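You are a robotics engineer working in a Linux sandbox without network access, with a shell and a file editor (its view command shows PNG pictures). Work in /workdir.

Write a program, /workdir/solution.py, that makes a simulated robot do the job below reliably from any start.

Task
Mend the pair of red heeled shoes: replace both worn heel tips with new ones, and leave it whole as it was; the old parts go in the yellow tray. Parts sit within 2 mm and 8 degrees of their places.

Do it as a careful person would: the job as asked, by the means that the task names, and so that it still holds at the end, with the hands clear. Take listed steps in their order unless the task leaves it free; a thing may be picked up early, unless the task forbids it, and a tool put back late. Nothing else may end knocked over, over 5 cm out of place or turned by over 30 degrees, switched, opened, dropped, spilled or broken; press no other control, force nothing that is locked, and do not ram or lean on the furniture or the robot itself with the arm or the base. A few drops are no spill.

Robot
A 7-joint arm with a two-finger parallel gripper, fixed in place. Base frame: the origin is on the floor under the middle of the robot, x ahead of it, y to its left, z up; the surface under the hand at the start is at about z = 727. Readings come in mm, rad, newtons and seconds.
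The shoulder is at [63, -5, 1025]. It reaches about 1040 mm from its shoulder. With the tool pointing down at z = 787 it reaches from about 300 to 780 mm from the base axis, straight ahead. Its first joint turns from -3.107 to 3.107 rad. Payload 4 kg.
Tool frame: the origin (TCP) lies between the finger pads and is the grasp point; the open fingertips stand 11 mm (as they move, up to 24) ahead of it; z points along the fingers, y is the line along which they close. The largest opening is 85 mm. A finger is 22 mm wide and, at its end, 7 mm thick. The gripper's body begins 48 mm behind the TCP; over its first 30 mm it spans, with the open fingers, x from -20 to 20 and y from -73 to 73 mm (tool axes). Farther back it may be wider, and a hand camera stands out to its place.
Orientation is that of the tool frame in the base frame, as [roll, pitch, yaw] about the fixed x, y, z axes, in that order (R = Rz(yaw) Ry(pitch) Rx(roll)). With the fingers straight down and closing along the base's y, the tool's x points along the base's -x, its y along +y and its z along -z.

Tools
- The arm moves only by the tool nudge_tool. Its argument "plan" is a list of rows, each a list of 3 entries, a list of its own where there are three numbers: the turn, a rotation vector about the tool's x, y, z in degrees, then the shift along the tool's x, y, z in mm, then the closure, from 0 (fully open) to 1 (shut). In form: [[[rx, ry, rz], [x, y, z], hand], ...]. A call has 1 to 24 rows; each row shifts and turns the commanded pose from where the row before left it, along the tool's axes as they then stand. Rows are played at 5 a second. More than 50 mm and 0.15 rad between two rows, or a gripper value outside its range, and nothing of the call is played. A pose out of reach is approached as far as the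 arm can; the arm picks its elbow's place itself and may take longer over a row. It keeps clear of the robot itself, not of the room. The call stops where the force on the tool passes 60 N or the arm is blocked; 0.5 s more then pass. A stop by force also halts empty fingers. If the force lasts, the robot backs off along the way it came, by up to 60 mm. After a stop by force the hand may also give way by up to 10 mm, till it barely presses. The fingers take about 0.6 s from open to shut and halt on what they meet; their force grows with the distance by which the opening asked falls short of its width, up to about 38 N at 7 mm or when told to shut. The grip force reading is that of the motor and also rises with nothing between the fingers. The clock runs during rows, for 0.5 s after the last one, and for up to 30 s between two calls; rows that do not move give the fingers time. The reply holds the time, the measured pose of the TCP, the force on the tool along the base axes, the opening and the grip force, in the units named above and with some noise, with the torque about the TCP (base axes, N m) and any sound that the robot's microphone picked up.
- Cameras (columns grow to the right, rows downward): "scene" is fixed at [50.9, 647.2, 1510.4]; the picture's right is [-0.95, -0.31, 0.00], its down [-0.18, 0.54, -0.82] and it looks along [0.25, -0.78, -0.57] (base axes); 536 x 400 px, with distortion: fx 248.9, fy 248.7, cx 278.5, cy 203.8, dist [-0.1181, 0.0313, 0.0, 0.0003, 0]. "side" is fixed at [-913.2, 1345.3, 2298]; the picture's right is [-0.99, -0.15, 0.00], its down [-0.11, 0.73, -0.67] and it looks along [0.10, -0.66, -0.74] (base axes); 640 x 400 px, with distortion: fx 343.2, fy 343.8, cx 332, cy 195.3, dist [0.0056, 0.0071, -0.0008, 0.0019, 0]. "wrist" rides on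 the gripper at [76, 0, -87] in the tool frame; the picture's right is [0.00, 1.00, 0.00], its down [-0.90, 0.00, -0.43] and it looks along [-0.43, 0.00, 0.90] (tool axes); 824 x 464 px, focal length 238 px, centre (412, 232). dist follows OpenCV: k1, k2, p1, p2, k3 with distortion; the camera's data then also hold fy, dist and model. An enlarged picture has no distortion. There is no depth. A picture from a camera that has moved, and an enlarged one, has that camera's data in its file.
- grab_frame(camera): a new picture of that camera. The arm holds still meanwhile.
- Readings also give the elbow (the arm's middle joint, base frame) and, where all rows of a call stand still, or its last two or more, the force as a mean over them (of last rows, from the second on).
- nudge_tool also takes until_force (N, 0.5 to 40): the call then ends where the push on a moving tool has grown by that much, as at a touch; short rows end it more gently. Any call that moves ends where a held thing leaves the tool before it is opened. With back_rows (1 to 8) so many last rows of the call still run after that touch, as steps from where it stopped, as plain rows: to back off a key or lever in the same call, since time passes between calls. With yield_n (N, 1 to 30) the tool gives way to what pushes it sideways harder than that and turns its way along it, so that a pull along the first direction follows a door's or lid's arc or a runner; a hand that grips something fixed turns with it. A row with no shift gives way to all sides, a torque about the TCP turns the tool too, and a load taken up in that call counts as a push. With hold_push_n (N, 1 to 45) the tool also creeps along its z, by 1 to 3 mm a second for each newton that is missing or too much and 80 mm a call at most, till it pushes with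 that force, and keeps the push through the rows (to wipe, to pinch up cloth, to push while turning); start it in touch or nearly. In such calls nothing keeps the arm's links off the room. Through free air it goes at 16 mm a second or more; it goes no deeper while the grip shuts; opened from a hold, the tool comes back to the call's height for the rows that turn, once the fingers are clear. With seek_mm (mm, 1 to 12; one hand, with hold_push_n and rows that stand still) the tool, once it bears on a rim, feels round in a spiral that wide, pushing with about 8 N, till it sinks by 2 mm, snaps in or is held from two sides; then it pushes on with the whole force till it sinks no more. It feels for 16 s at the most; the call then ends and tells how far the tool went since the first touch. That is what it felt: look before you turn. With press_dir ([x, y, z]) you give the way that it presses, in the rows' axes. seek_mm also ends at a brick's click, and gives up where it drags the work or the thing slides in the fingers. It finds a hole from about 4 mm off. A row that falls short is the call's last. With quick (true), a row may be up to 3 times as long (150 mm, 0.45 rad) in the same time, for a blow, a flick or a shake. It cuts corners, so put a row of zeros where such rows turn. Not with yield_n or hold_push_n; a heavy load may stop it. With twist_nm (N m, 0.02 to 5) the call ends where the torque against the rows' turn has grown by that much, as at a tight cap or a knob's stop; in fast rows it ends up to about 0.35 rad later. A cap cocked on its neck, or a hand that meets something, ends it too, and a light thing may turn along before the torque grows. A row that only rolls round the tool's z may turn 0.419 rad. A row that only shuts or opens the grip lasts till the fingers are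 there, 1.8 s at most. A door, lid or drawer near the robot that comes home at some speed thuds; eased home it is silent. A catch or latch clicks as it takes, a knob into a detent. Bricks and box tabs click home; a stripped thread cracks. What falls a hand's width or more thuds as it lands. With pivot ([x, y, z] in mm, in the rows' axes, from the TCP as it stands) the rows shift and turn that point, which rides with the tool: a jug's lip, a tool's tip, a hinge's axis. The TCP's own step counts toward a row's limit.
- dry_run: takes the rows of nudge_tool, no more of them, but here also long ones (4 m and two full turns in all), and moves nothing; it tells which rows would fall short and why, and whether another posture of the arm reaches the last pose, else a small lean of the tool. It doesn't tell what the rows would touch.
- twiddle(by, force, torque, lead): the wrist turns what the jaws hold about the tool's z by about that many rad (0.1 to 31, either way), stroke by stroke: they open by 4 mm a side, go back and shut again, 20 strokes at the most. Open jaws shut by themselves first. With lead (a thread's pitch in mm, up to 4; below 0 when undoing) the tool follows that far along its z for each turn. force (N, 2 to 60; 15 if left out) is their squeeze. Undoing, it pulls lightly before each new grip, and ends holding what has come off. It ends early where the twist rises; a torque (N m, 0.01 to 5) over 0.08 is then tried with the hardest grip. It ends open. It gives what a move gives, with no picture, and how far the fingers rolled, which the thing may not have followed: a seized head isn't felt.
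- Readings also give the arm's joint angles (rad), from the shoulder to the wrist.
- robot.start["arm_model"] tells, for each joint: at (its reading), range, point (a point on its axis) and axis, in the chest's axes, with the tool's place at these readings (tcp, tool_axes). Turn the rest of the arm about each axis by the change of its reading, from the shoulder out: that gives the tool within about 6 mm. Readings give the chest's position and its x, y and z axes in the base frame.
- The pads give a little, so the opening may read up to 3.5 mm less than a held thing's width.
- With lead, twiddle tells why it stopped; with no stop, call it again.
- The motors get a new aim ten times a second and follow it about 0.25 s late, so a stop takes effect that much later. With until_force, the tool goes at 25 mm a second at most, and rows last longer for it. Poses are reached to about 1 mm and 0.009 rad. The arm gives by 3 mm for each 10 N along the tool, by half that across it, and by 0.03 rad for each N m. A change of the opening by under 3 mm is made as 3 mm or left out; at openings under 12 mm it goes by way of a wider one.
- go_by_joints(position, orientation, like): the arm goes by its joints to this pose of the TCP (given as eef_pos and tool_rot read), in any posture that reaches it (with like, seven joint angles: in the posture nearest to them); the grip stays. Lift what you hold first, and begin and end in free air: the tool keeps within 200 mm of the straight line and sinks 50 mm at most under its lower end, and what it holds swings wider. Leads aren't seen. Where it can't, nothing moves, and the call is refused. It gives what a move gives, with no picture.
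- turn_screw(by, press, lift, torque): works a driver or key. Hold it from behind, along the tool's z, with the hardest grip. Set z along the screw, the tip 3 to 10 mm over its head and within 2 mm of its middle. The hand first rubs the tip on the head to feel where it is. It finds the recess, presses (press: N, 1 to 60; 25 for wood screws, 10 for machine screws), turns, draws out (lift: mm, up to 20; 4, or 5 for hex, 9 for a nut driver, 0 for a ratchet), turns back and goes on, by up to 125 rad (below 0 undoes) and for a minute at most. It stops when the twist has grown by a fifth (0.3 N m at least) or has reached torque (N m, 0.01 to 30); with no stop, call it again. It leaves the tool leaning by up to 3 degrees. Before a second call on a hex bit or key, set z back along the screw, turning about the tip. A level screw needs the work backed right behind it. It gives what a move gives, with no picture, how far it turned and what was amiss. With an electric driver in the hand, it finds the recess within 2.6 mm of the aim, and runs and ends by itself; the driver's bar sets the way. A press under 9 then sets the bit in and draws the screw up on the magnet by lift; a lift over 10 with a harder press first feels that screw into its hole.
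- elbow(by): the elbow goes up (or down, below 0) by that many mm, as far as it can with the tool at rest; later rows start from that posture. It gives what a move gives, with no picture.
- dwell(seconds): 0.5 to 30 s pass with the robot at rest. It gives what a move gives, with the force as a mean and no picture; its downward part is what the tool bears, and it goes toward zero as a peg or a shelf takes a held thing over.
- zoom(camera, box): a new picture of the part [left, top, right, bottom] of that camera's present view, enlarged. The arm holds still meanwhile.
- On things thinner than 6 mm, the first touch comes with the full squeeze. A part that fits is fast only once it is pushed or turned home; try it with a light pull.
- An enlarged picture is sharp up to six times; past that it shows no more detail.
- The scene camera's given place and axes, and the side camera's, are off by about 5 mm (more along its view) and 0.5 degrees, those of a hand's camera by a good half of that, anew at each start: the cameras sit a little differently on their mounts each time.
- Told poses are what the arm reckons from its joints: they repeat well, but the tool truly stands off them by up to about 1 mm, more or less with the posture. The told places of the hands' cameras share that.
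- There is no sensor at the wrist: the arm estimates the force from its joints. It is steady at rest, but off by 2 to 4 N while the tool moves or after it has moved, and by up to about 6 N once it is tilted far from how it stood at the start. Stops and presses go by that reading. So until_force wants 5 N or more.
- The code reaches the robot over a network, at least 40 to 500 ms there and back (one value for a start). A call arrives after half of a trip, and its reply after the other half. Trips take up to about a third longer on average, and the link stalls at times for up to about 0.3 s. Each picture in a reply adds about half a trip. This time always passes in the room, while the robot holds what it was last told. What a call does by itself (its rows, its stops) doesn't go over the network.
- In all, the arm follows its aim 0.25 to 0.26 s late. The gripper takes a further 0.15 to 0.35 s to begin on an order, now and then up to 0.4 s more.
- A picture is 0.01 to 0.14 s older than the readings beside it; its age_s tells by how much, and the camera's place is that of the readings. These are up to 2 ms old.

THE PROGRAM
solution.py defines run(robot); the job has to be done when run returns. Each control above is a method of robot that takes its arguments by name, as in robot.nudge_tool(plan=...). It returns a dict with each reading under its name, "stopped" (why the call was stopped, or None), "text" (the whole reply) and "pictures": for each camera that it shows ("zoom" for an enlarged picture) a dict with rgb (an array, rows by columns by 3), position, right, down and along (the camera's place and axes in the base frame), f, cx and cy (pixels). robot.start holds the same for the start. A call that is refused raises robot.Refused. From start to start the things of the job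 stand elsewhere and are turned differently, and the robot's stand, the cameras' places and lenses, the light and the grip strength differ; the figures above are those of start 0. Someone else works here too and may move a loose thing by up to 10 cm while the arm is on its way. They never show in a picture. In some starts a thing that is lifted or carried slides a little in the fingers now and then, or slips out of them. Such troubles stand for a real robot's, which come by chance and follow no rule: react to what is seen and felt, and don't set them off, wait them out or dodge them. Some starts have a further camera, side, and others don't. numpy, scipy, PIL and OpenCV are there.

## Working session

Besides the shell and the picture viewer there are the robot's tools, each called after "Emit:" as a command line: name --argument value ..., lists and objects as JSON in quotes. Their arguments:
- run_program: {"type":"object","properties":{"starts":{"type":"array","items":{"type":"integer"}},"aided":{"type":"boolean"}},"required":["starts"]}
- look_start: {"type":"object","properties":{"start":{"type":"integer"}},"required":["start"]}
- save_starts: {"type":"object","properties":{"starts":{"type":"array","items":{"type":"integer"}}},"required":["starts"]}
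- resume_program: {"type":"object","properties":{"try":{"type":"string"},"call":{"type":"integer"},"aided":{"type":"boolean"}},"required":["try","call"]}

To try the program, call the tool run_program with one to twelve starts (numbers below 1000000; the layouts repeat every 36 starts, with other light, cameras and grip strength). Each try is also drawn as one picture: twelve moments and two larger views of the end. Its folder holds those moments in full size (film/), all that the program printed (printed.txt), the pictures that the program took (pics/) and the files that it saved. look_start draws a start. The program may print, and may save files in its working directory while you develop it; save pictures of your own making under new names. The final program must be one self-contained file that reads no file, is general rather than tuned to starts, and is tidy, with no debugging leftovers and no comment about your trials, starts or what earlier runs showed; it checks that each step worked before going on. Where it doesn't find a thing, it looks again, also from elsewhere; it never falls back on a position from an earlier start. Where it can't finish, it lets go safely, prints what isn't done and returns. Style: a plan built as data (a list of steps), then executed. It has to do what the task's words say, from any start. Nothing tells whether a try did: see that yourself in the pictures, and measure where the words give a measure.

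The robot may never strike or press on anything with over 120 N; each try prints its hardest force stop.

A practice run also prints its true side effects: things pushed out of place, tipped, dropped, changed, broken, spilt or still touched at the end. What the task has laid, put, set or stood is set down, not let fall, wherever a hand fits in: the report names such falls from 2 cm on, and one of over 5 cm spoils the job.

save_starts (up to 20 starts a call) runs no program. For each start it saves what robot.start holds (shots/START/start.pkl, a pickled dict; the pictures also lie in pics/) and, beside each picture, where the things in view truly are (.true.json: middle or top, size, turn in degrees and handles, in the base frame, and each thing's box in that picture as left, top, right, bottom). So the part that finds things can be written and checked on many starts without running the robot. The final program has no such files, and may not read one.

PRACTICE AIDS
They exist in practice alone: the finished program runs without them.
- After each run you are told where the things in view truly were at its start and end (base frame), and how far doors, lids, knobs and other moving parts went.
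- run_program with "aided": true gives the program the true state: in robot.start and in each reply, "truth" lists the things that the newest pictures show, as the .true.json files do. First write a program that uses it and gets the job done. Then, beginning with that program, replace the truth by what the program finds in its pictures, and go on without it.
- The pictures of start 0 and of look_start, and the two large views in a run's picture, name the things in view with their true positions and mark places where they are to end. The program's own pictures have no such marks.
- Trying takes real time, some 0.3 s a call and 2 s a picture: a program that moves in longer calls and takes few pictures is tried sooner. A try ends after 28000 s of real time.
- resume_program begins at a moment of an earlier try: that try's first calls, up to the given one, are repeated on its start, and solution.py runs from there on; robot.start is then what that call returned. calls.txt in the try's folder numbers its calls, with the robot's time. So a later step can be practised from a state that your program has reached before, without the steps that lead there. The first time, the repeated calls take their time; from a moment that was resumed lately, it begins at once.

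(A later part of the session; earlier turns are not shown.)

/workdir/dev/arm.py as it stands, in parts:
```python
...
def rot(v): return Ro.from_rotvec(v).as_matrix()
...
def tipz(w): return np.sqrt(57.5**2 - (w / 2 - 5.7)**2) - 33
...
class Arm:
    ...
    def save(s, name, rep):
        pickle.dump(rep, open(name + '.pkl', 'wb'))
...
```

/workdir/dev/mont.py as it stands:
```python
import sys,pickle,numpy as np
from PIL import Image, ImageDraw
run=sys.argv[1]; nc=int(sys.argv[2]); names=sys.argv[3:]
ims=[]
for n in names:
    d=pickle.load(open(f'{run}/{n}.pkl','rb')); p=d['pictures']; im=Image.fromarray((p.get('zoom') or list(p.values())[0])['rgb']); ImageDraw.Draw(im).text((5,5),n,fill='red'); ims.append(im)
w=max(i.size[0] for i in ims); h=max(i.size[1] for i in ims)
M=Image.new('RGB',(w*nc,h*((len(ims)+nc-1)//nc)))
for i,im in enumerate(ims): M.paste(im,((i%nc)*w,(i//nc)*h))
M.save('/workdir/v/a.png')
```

```bash
cd /workdir; R=$(ls -d runs/* | tail -1); cat $R/printed.txt | cut -c1-230; python3 dev/mont.py $R 2 a0 a3 h2 h4 h5 h6 g4 h8
```

```text
go [ 478.1  337.7 1007. ] F [-0.4, -0.5, 0.3] T [0.05, -0.14, 0.18] w 85.2 t 5.5 q7 -0.438 None ['gripper_force: 0.0']
   err [ 0.37 -0.06  0.  ] [0.03 0.12 0.06]
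go [483.9 189.9 947.6] F [0.4, 0.3, 0.4] T [0.08, 0.19, 0.05] w 85.2 t 7.0 q7 -0.15 None ['gripper_force: 0.1']
   err [-1.06 -0.04  0.6 ] [0.2  0.18 0.29]
go [486.  189.9 947.8] F [1.0, 0.3, 0.7] T [0.08, 0.11, -0.02] w 85.2 t 10.7 q7 1.236 None ['gripper_force: 0.1']
   err [ 1.04 -0.04  0.8 ] [ 0.02 -0.49 -0.05]
go [486.2 189.6 947.6] F [0.5, -0.4, 0.4] T [0.08, 0.13, -0.01] w 85.2 t 16.6 q7 -1.412 None ['gripper_force: 0.0']
go [484.9 189.9 947.1] F [1.2, 0.0, 0.1] T [0.0, 0.19, 0.0] w 85.2 t 17.5 q7 -1.515 None ['gripper_force: 0.1']
   err [-0.06 -0.04  0.1 ] [-0.13  0.31  0.24]
go [482.8 239.9 929.4] F [0.0, -1.4, 0.5] T [0.35, -0.24, 0.14] w 85.2 t 23.4 q7 0.483 None ['gripper_force: 0.2']
go [482.4 248.4 927.9] F [-0.6, -1.1, 0.6] T [0.2, -0.29, 0.09] w 85.2 t 24.9 q7 0.852 None ['gripper_force: 0.1']
   err [0.27 0.53 0.9 ] [ 0.3   0.08 -0.07]
go [484.7 189.3 946.6] F [-0.4, -0.5, -0.4] T [0.0, 0.06, -0.04] w 51.1 t 29.2 q7 -0.176 None ['gripper_force: 0.0']
   err [-0.26 -0.64 -0.4 ] [-0.21  0.16 -0.28]
go [484.  190.6 947.4] F [-0.8, -0.4, -0.2] T [-0.02, -0.03, -0.08] w 51.1 t 30.2 q7 -0.171 None ['gripper_force: 0.1']
   err [-0.96  0.66  0.4 ] [-0.07 -0.41  0.29]
go [485.1 189.7 946.7] F [-0.5, -1.0, 0.1] T [0.07, -0.01, 0.02] w 51.1 t 31.1 q7 -0.168 None ['gripper_force: 0.0']
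   err [ 0.14 -0.24 -0.3 ] [ 0.19  0.35 -0.22]
go [485.7 190.  893.3] F [-0.5, 0.4, 1.1] T [0.06, -0.11, 0.18] w 51.1 t 32.6 q7 -0.147 None ['gripper_force: 0.0']
   err [ 0.74  0.06 -0.6 ] [-0.2  -0.18 -0.11]
go [484.6 189.4 894.2] F [0.0, 0.2, 0.4] T [0.08, 0.0, 0.09] w 51.1 t 33.5 q7 -0.131 None ['gripper_force: 0.0']
   err [-0.36 -0.54  0.3 ] [ 0.33 -0.1   0.41]
go [484.8 189.8 894.6] F [-0.3, 0.6, 0.8] T [0.0, -0.05, 0.01] w 51.1 t 34.5 q7 -0.148 None ['gripper_force: 0.1']
   err [-0.16 -0.14  0.7 ] [-0.33  0.21 -0.11]
go [485.2 190.6 893.3] F [-0.8, 0.5, 1.3] T [-0.01, -0.09, 0.08] w 51.1 t 35.4 q7 -0.14 None ['gripper_force: 0.1']
   err [ 0.24  0.66 -0.6 ] [ 0.33 -0.1  -0.22]
grip [485.3 190.1 893.7] F [-0.7, 0.3, 1.0] T [0.0, -0.05, 0.02] w 34.1 t 37.5 q7 -0.14 None ['mean force: [-0.83, 0.1, 1.19]', 'gripper_force: 38.1']
rel [485.3 190.1 893.7] F [0.7, 0.9, -6.5] T [0.03, -0.09, 0.01] w 34.1 t 38.8 q7 -0.14 None ['gripper_force: 38.0']
rel [485.3 190.1 893.7] F [1.6, 1.3, -14.0] T [0.03, -0.13, 0.02] w 34.1 t 39.7 q7 -0.14 None ['gripper_force: 38.0']
rel [485.  190.2 896.2] F [0.7, 1.2, -15.5] T [0.09, -0.1, -0.11] w 34.1 t 40.6 q7 -0.143 None ['gripper_force: 37.6']
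rel [484.3 190.  904. ] F [0.0, 0.1, 1.3] T [0.06, 0.03, 0.05] w 34.1 t 42.3 q7 -0.147 None ['gripper_force: 38.0', 'heard: pop']
rel [485.4 190.3 908.6] F [-0.7, 0.2, 1.2] T [-0.1, -0.04, -0.27] w 34.1 t 44.0 q7 -0.134 None ['gripper_force: 37.9']
rel [484.9 190.1 911.7] F [-0.2, 0.6, 0.9] T [-0.09, -0.01, -0.26] w 34.1 t 44.9 q7 -0.138 None ['gripper_force: 37.5']
rel [484.9 190.2 914.9] F [0.4, 0.8, 0.4] T [-0.1, 0.08, -0.25] w 34.1 t 45.9 q7 -0.14 None ['gripper_force: 37.8']
rel [484.9 190.  917.7] F [0.3, 0.8, -0.5] T [-0.03, 0.04, -0.22] w 34.1 t 46.8 q7 -0.141 None ['gripper_force: 37.4']
go [424.9 190.6 924.2] F [-0.1, 0.9, 0.8] T [0.0, 0.04, 0.03] w 34.1 t 48.3 q7 -0.236 None ['gripper_force: 37.1']
   err [-0.4  0.5  0.5] [-0.2  -0.12 -0.22]
go [485.9 119.9 922.4] F [-0.5, 0.5, 0.3] T [-0.2, 0.03, 0.04] w 34.1 t 52.3 q7 1.396 None ['gripper_force: 38.1']
   err [ 0.6 -0.2 -1.3] [0.1  0.33 0.24]
go [485.1 190.9 913. ] F [0.1, 0.9, 0.2] T [-0.14, 0.02, 0.07] w 34.1 t 56.7 q7 -0.143 None ['gripper_force: 37.1']
   err [-0.2  0.8 -0.7] [-0.31 -0.19  0.01]
go [485.8 189.8 914.8] F [0.3, 0.8, 0.2] T [-0.13, 0.18, -0.04] w 34.1 t 57.7 q7 -0.131 None ['gripper_force: 38.2']
   err [ 0.5 -0.3  1.1] [ 0.21 -0.1   0.12]
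go [485.6 189.7 913.8] F [0.2, 1.0, 0.6] T [-0.14, 0.19, 0.04] w 34.1 t 58.6 q7 -0.131 None ['gripper_force: 37.6']
   err [ 0.3 -0.4  0.1] [ 0.21 -0.1   0.12]
go [485.5 190.5 912.6] F [0.7, 0.9, 0.3] T [-0.11, 0.22, 0.12] w 34.1 t 59.5 q7 -0.133 None ['gripper_force: 38.1']
   err [ 0.2  0.4 -1.1] [-0.04  0.4   0.12]
rel [484.4 190.2 910.9] F [0.7, 0.6, 0.5] T [-0.09, 0.22, 0.12] w 34.1 t 60.5 q7 -0.131 None ['gripper_force: 38.0']
rel [484.6 190.4 909. ] F [0.7, 0.5, 0.9] T [-0.01, 0.15, 0.14] w 34.1 t 61.4 q7 -0.129 None ['gripper_force: 38.0']
rel [484.8 190.3 906.5] F [0.0, 0.5, 0.7] T [0.02, 0.11, 0.18] w 34.1 t 62.3 q7 -0.129 None ['gripper_force: 38.4']
rel [484.9 190.3 905.3] F [-0.2, 0.6, 0.5] T [-0.07, 0.08, 0.2] w 34.1 t 63.2 q7 -0.127 None ['gripper_force: 37.9']
rel [484.9 190.3 903.6] F [0.1, 0.6, 0.7] T [-0.09, 0.1, 0.19] w 34.1 t 64.2 q7 -0.127 None ['gripper_force: 37.7']
rel [485.4 190.3 902.7] F [-0.4, 1.0, 3.2] T [-0.19, 0.04, 0.17] w 34.1 t 65.1 q7 -0.126 None ['gripper_force: 37.5']
rel [485.5 190.2 901.3] F [0.8, 1.5, 5.8] T [-0.21, 0.11, 0.16] w 34.1 t 66.0 q7 -0.124 None ['gripper_force: 38.1']
rel [485.4 190.2 900.8] F [0.6, 1.4, 7.3] T [-0.23, 0.12, 0.17] w 34.1 t 67.0 q7 -0.124 None ['gripper_force: 37.6']
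rel [485.3 190.1 899.3] F [0.2, 1.3, 8.9] T [-0.2, 0.11, 0.13] w 34.1 t 67.9 q7 -0.124 None ['gripper_force: 37.7']
rel [485.5 190.3 899. ] F [-1.6, 0.5, 11.0] T [-0.21, 0.17, 0.11] w 34.1 t 68.8 q7 -0.122 None ['gripper_force: 37.7']
rel [485.5 190.3 898.7] F [-0.9, 1.0, 13.1] T [-0.23, 0.13, 0.12] w 34.1 t 69.8 q7 -0.122 None ['gripper_force: 37.7']
rel [485.4 190.  898. ] F [-1.5, 0.6, 16.3] T [-0.24, 0.17, 0.12] w 34.1 t 70.7 q7 -0.122 None ['gripper_force: 38.5']
rel [485.9 190.2 895.9] F [-0.9, 0.2, 16.0] T [-0.2, 0.25, 0.1] w 34.1 t 71.6 q7 -0.12 None ['gripper_force: 38.5']
rel [485.9 190.3 894.1] F [-1.0, -1.0, 16.7] T [-0.27, 0.28, 0.13] w 34.1 t 72.5 q7 -0.122 None ['gripper_force: 37.7', 'heard: snap']
grip [486.  190.3 894.1] F [0.4, 1.2, 0.3] T [-0.19, 0.24, 0.16] w 50.8 t 74.7 q7 -0.122 None ['mean force: [0.5, 1.22, 0.45]', 'gripper_force: 0.1']
rel [485.  190.5 915.2] F [0.0, 0.1, 0.5] T [-0.05, 0.0, -0.16] w 50.8 t 76.0 q7 -0.145 None ['gripper_force: 0.0']
grip [485.1 190.6 914.8] F [0.2, 0.4, 0.4] T [0.0, 0.0, -0.08] w 0.0 t 77.9 q7 -0.148 None ['mean force: [0.2, 0.34, 0.44]', 'gripper_force: 27.3']
rel [485.  190.1 900.8] F [0.9, 0.0, 1.0] T [0.02, 0.18, 0.17] w 0.0 t 80.9 q7 -0.14 stopped in row 11: the force on the tool changed by as much as was asked; the commanded pose now lies on the row's line, as far along as the tool
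rel [485.  190.1 900.7] F [0.2, -0.3, 4.5] T [0.01, 0.25, 0.16] w 0.0 t 81.8 q7 -0.14 None ['gripper_force: 27.8']
rel [485.  190.1 900.7] F [-0.7, -0.7, 8.2] T [0.0, 0.28, 0.16] w 0.0 t 82.7 q7 -0.14 None ['gripper_force: 28.0']
rel [485.  190.1 900.7] F [-1.8, -1.1, 11.9] T [-0.02, 0.31, 0.16] w 0.0 t 83.7 q7 -0.14 None ['gripper_force: 27.8']
rel [485.  190.1 900.7] F [-2.7, -1.6, 15.6] T [-0.04, 0.34, 0.16] w 0.0 t 84.6 q7 -0.14 None ['gripper_force: 28.2']
rel [485.  190.1 900.5] F [-3.6, -1.9, 19.3] T [-0.06, 0.34, 0.15] w 0.0 t 85.5 q7 -0.14 None ['gripper_force: 27.9']
rel [484.7 190.1 900. ] F [-4.5, -2.6, 22.8] T [-0.03, 0.35, 0.17] w 0.0 t 86.4 q7 -0.138 None ['gripper_force: 28.1']
rel [484.7 190.1 900. ] F [-5.2, -2.6, 25.2] T [-0.04, 0.34, 0.17] w 0.0 t 87.4 q7 -0.138 None ['gripper_force: 28.3']
rel [485.2 190.4 926.6] F [0.2, 0.0, 0.8] T [0.1, 0.03, -0.11] w 0.0 t 88.5 q7 -0.161 None ['gripper_force: 27.2']
```

View /workdir/v/a.png

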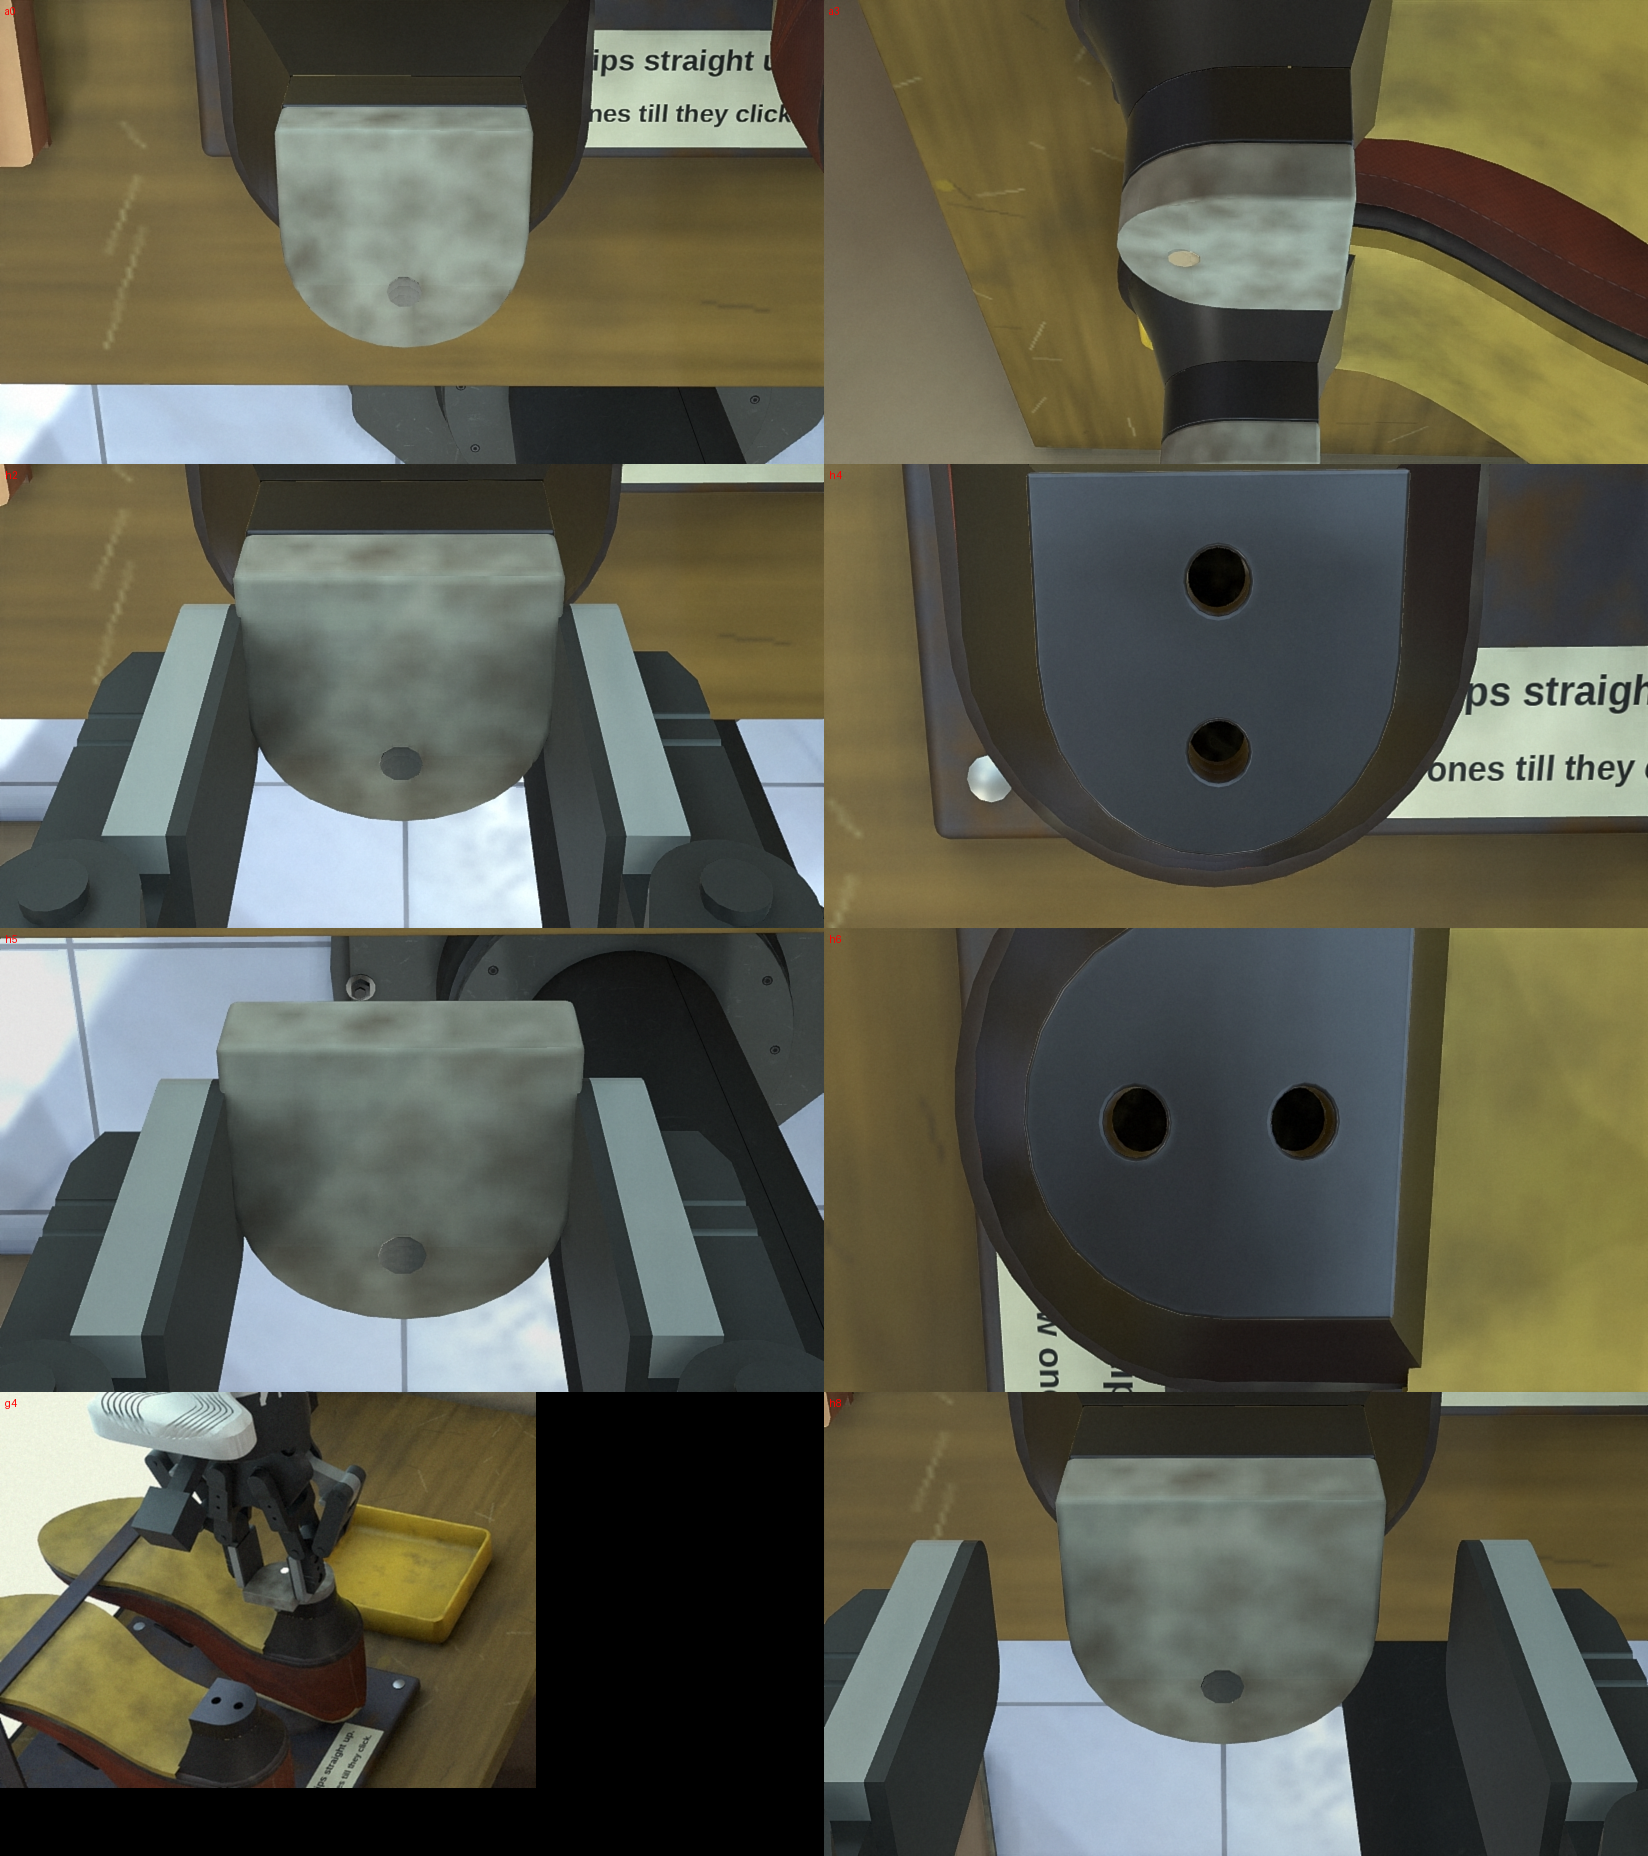

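```bash
cd /workdir; cat > dev/vis0.py <<'EOF'
import sys; sys.path.insert(0,'/workdir/dev')
from arm import *
from PIL import Image
def load(run,n): return pickle.load(open(f'/workdir/runs/{run}/{n}.pkl','rb'))
def pic(r): 
    p=r['pictures']; return p.get('zoom') or p.get('wrist')
class View:
    def __init__(s, pic, mount=np.zeros(6)):
        ax = np.array([pic['right'], pic['down'], pic['along']], float).T
        s.pos = pic['position'] + ax @ mount[:3]; s.axes = ax @ rot(mount[3:])
        s.f = pic['f']; s.c = np.array([pic['cx'], pic['cy']]) - .5; s.rgb = pic['rgb']
    def project(s, P):
        d = (P - s.pos) @ s.axes
        return s.c + s.f * d[..., :2] / d[..., 2:]
    def ray(s, u):
        u = (np.asarray(u, float) - s.c) / s.f
        return np.concatenate([u, np.ones_like(u[..., :1])], -1) @ s.axes.T
    def hit(s, u, z):
        r = s.ray(u); return s.pos + r * ((z - s.pos[2]) / r[..., 2:])
def toolpose(r): return np.array(r['eef_pos']), Ro.from_euler('xyz', r['tool_rot']).as_matrix()
def crop(im, c, h, k):
    a = im[int(c[1])-h:int(c[1])+h, int(c[0])-h:int(c[0])+h]
    return cv2.resize(a, None, fx=k, fy=k, interpolation=cv2.INTER_CUBIC)
EOF
cat > dev/t1.py <<'EOF'
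from vis0 import *
from scipy.optimize import least_squares
# profiles across the pad side faces, in the told tool frame on the plane x=11
tiles=[]
for run,n in [('004_start0','f0'),('004_start0','f45'),('004_start0','f100'),('005_start0','h5')]:
    r=load(run,n); v=View(pic(r)); p,R=toolpose(r); w=r['grip_width']
    Z,Y=np.meshgrid(np.arange(32,-28,-.2),np.arange(-60,60,.2),indexing='ij')
    u=v.project(p+np.stack([0*Y+11,Y,Z],-1)@R.T).astype('f4')
    im=cv2.remap(v.rgb,u[...,0],u[...,1],cv2.INTER_CUBIC).copy()
    f=lambda y,z:(int((y+60)*5),int((32-z)*5))
    for sg in(-1,1): cv2.rectangle(im,f(sg*w/2,tipz(w)),f(sg*(w/2+7.6),tipz(w)-37.5),(255,0,0),1)
    tiles.append(im); print(n,w,tipz(w))
Image.fromarray(np.vstack([np.hstack(tiles[:2]),np.hstack(tiles[2:])])).save('/workdir/v/a.png')
EOF
cd dev; python3 t1.py
```

```text
Traceback (most recent call last):
  File "/workdir/dev/t1.py", line 6, in <module>
    r=load(run,n); v=View(pic(r)); p,R=toolpose(r); w=r['grip_width']
                                       ~~~~~~~~^^^
  File "/workdir/dev/vis0.py", line 20, in toolpose
    def toolpose(r): return np.array(r['eef_pos']), Ro.from_euler('xyz', r['tool_rot']).as_matrix()
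                                     ~^^^^^^^^^^^
KeyError: 'eef_pos'
```

View /workdir/v/a.png

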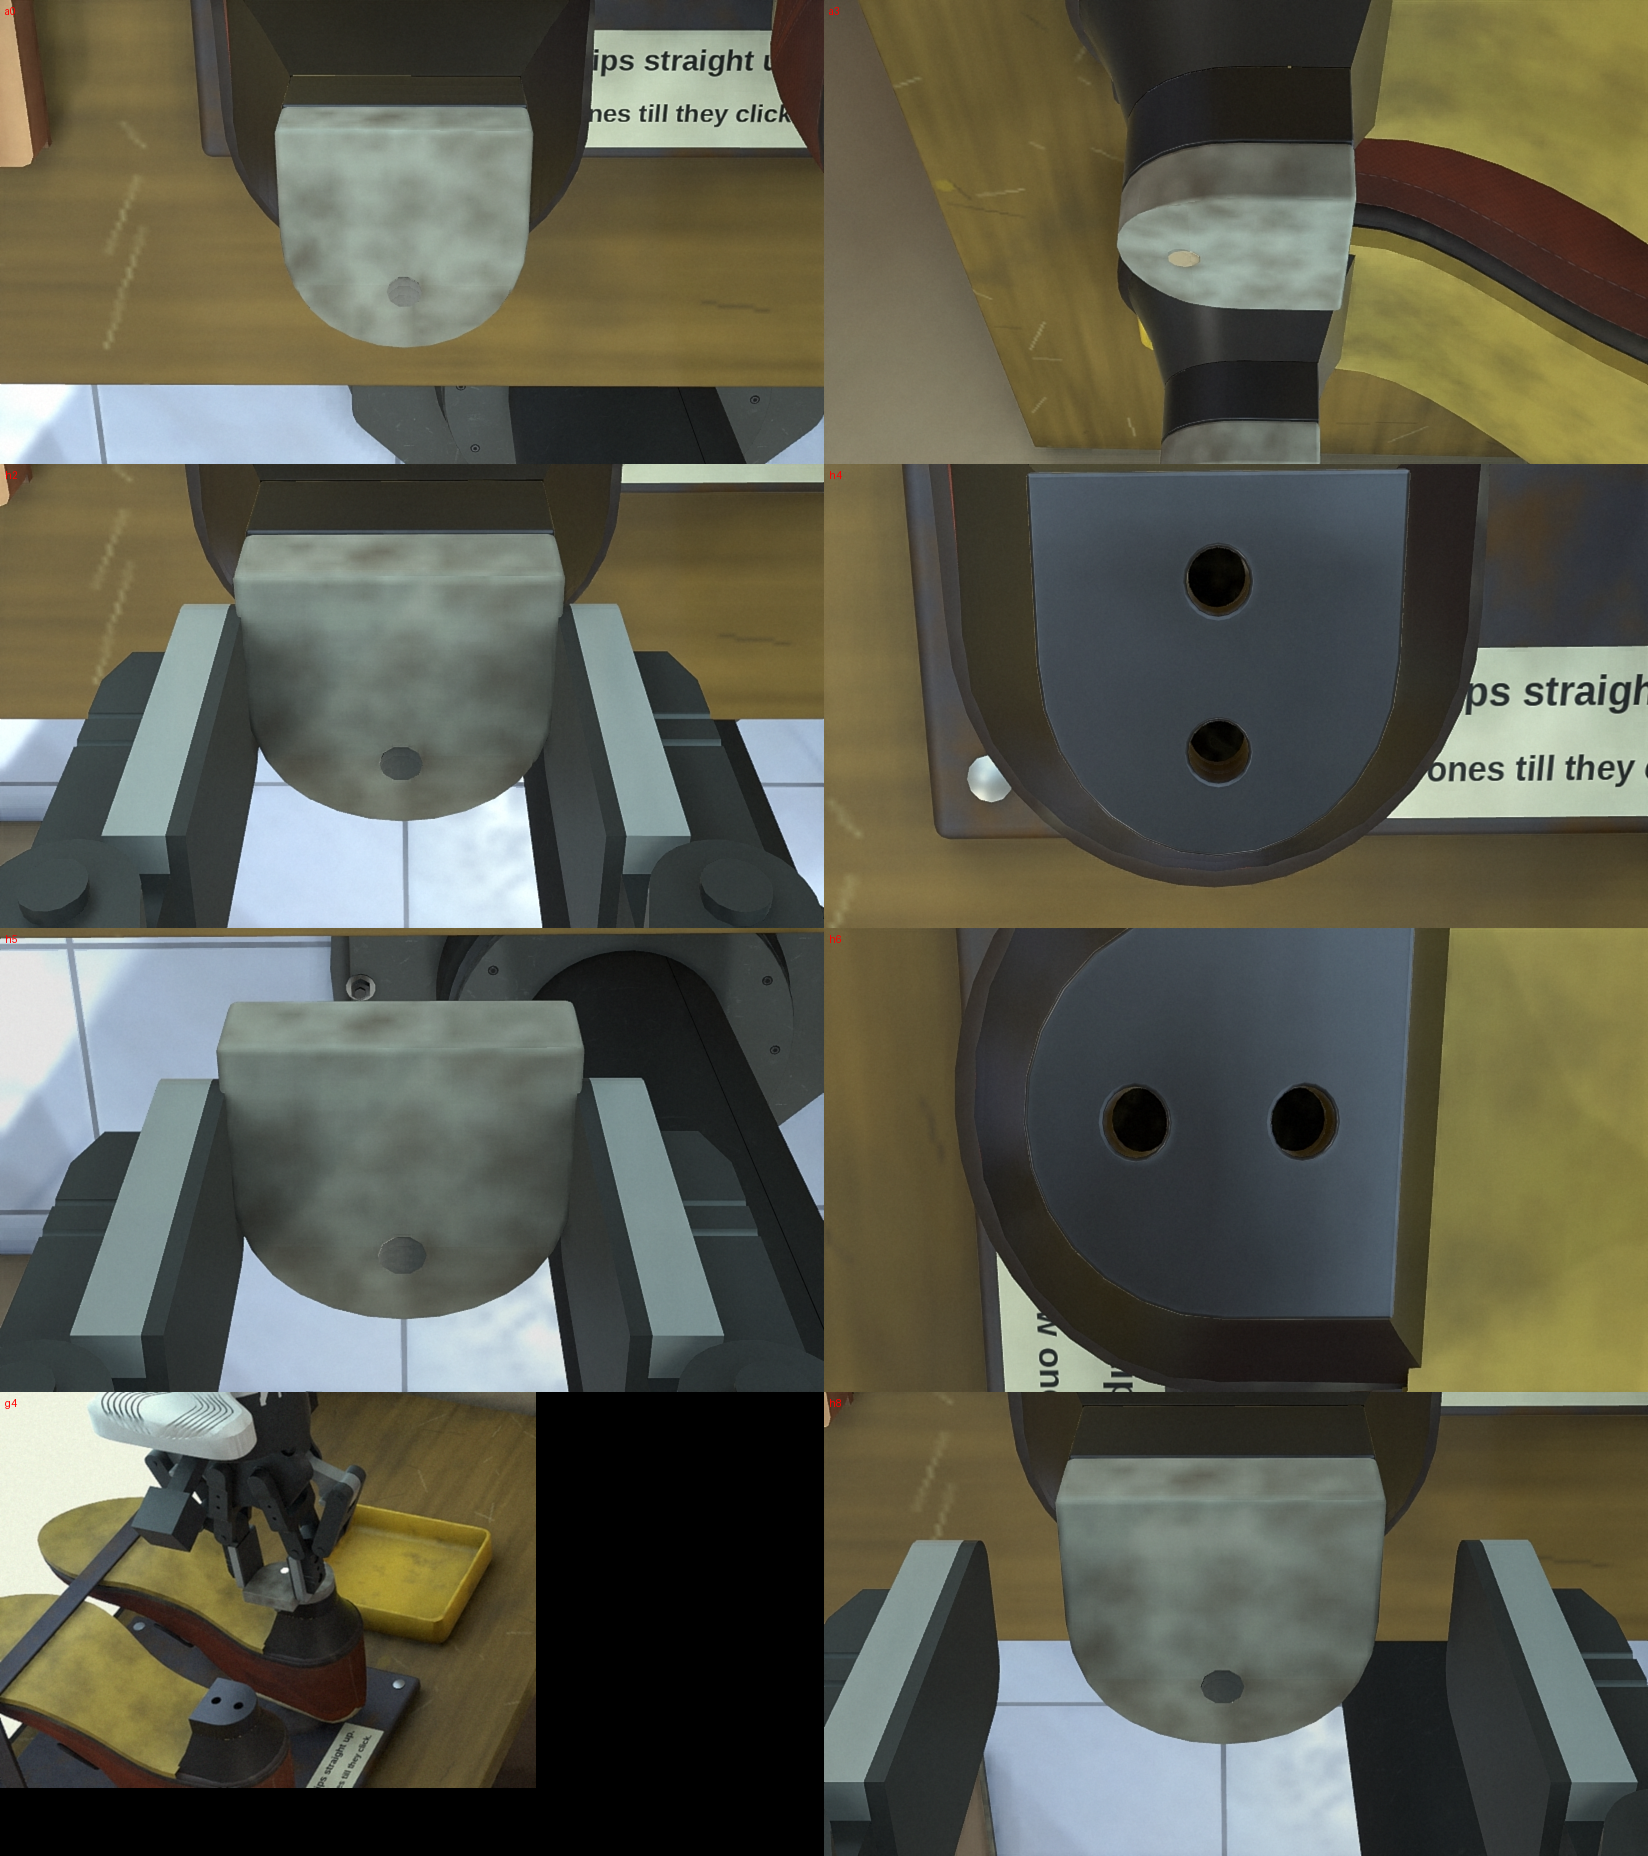

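```bash
cd /workdir/dev; python3 -c "
from vis0 import *
r=load('004_start0','f0'); print(r.keys(), r['text']); print(load('004_start0','W0').keys())
A=[];B=[]
for s in range(36):
    d=pickle.load(open(f'../shots/{s}/start.pkl','rb')); p,R=toolpose(d); v=View(d['pictures']['wrist']); A.append(R.T@(v.pos-p)); B.append(R.T@v.axes)
np.set_printoptions(precision=4); print(np.mean(A,0),np.std(A,0),np.mean(B,0),np.std(B,0))
"
cat >> vis0.py <<'EOF'
CAM_P=np.array([75.98,-.88,-86.15]); CAM_R=np.array([[0,1,0],[-.9029,0,-.4298],[-.4298,0,.9029]]).T
def toolof(pc):
    v=View(pc); R=v.axes@CAM_R.T; return v.pos-R@CAM_P,R
EOF
sed -i "s/for run,n in \[.*/for run,n,w in [('004_start0','f0',85.2),('004_start0','f45',47.1),('004_start0','f100',0),('005_start0','h5',34.1)]:/; s/p,R=toolpose(r); w=r\['grip_width'\]/p,R=toolof(pic(r))/" t1.py; python3 t1.py
```

```text
dict_keys(['stopped', 'text', '3.09 times; it has an f, cx and cy of its own', 'pictures']) 3.09 times; it has an f, cx and cy of its own
dict_keys(['stopped', 'text', 'taken', 'pictures'])
[ 75.9802  -0.8741 -86.1454] [0.1176 0.1702 0.1413] [[ 0.0001 -0.9026 -0.4304]
 [ 1.      0.0002 -0.    ]
 [ 0.0001 -0.4304  0.9026]] [[0.0012 0.0004 0.0009]
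 [0.     0.0011 0.0013]
 [0.0013 0.0009 0.0004]]
f0 85.2 11.098072520236073
f45 47.1 21.659194103096688
f100 0 24.216780755299403
h5 34.1 23.368674811458888
```

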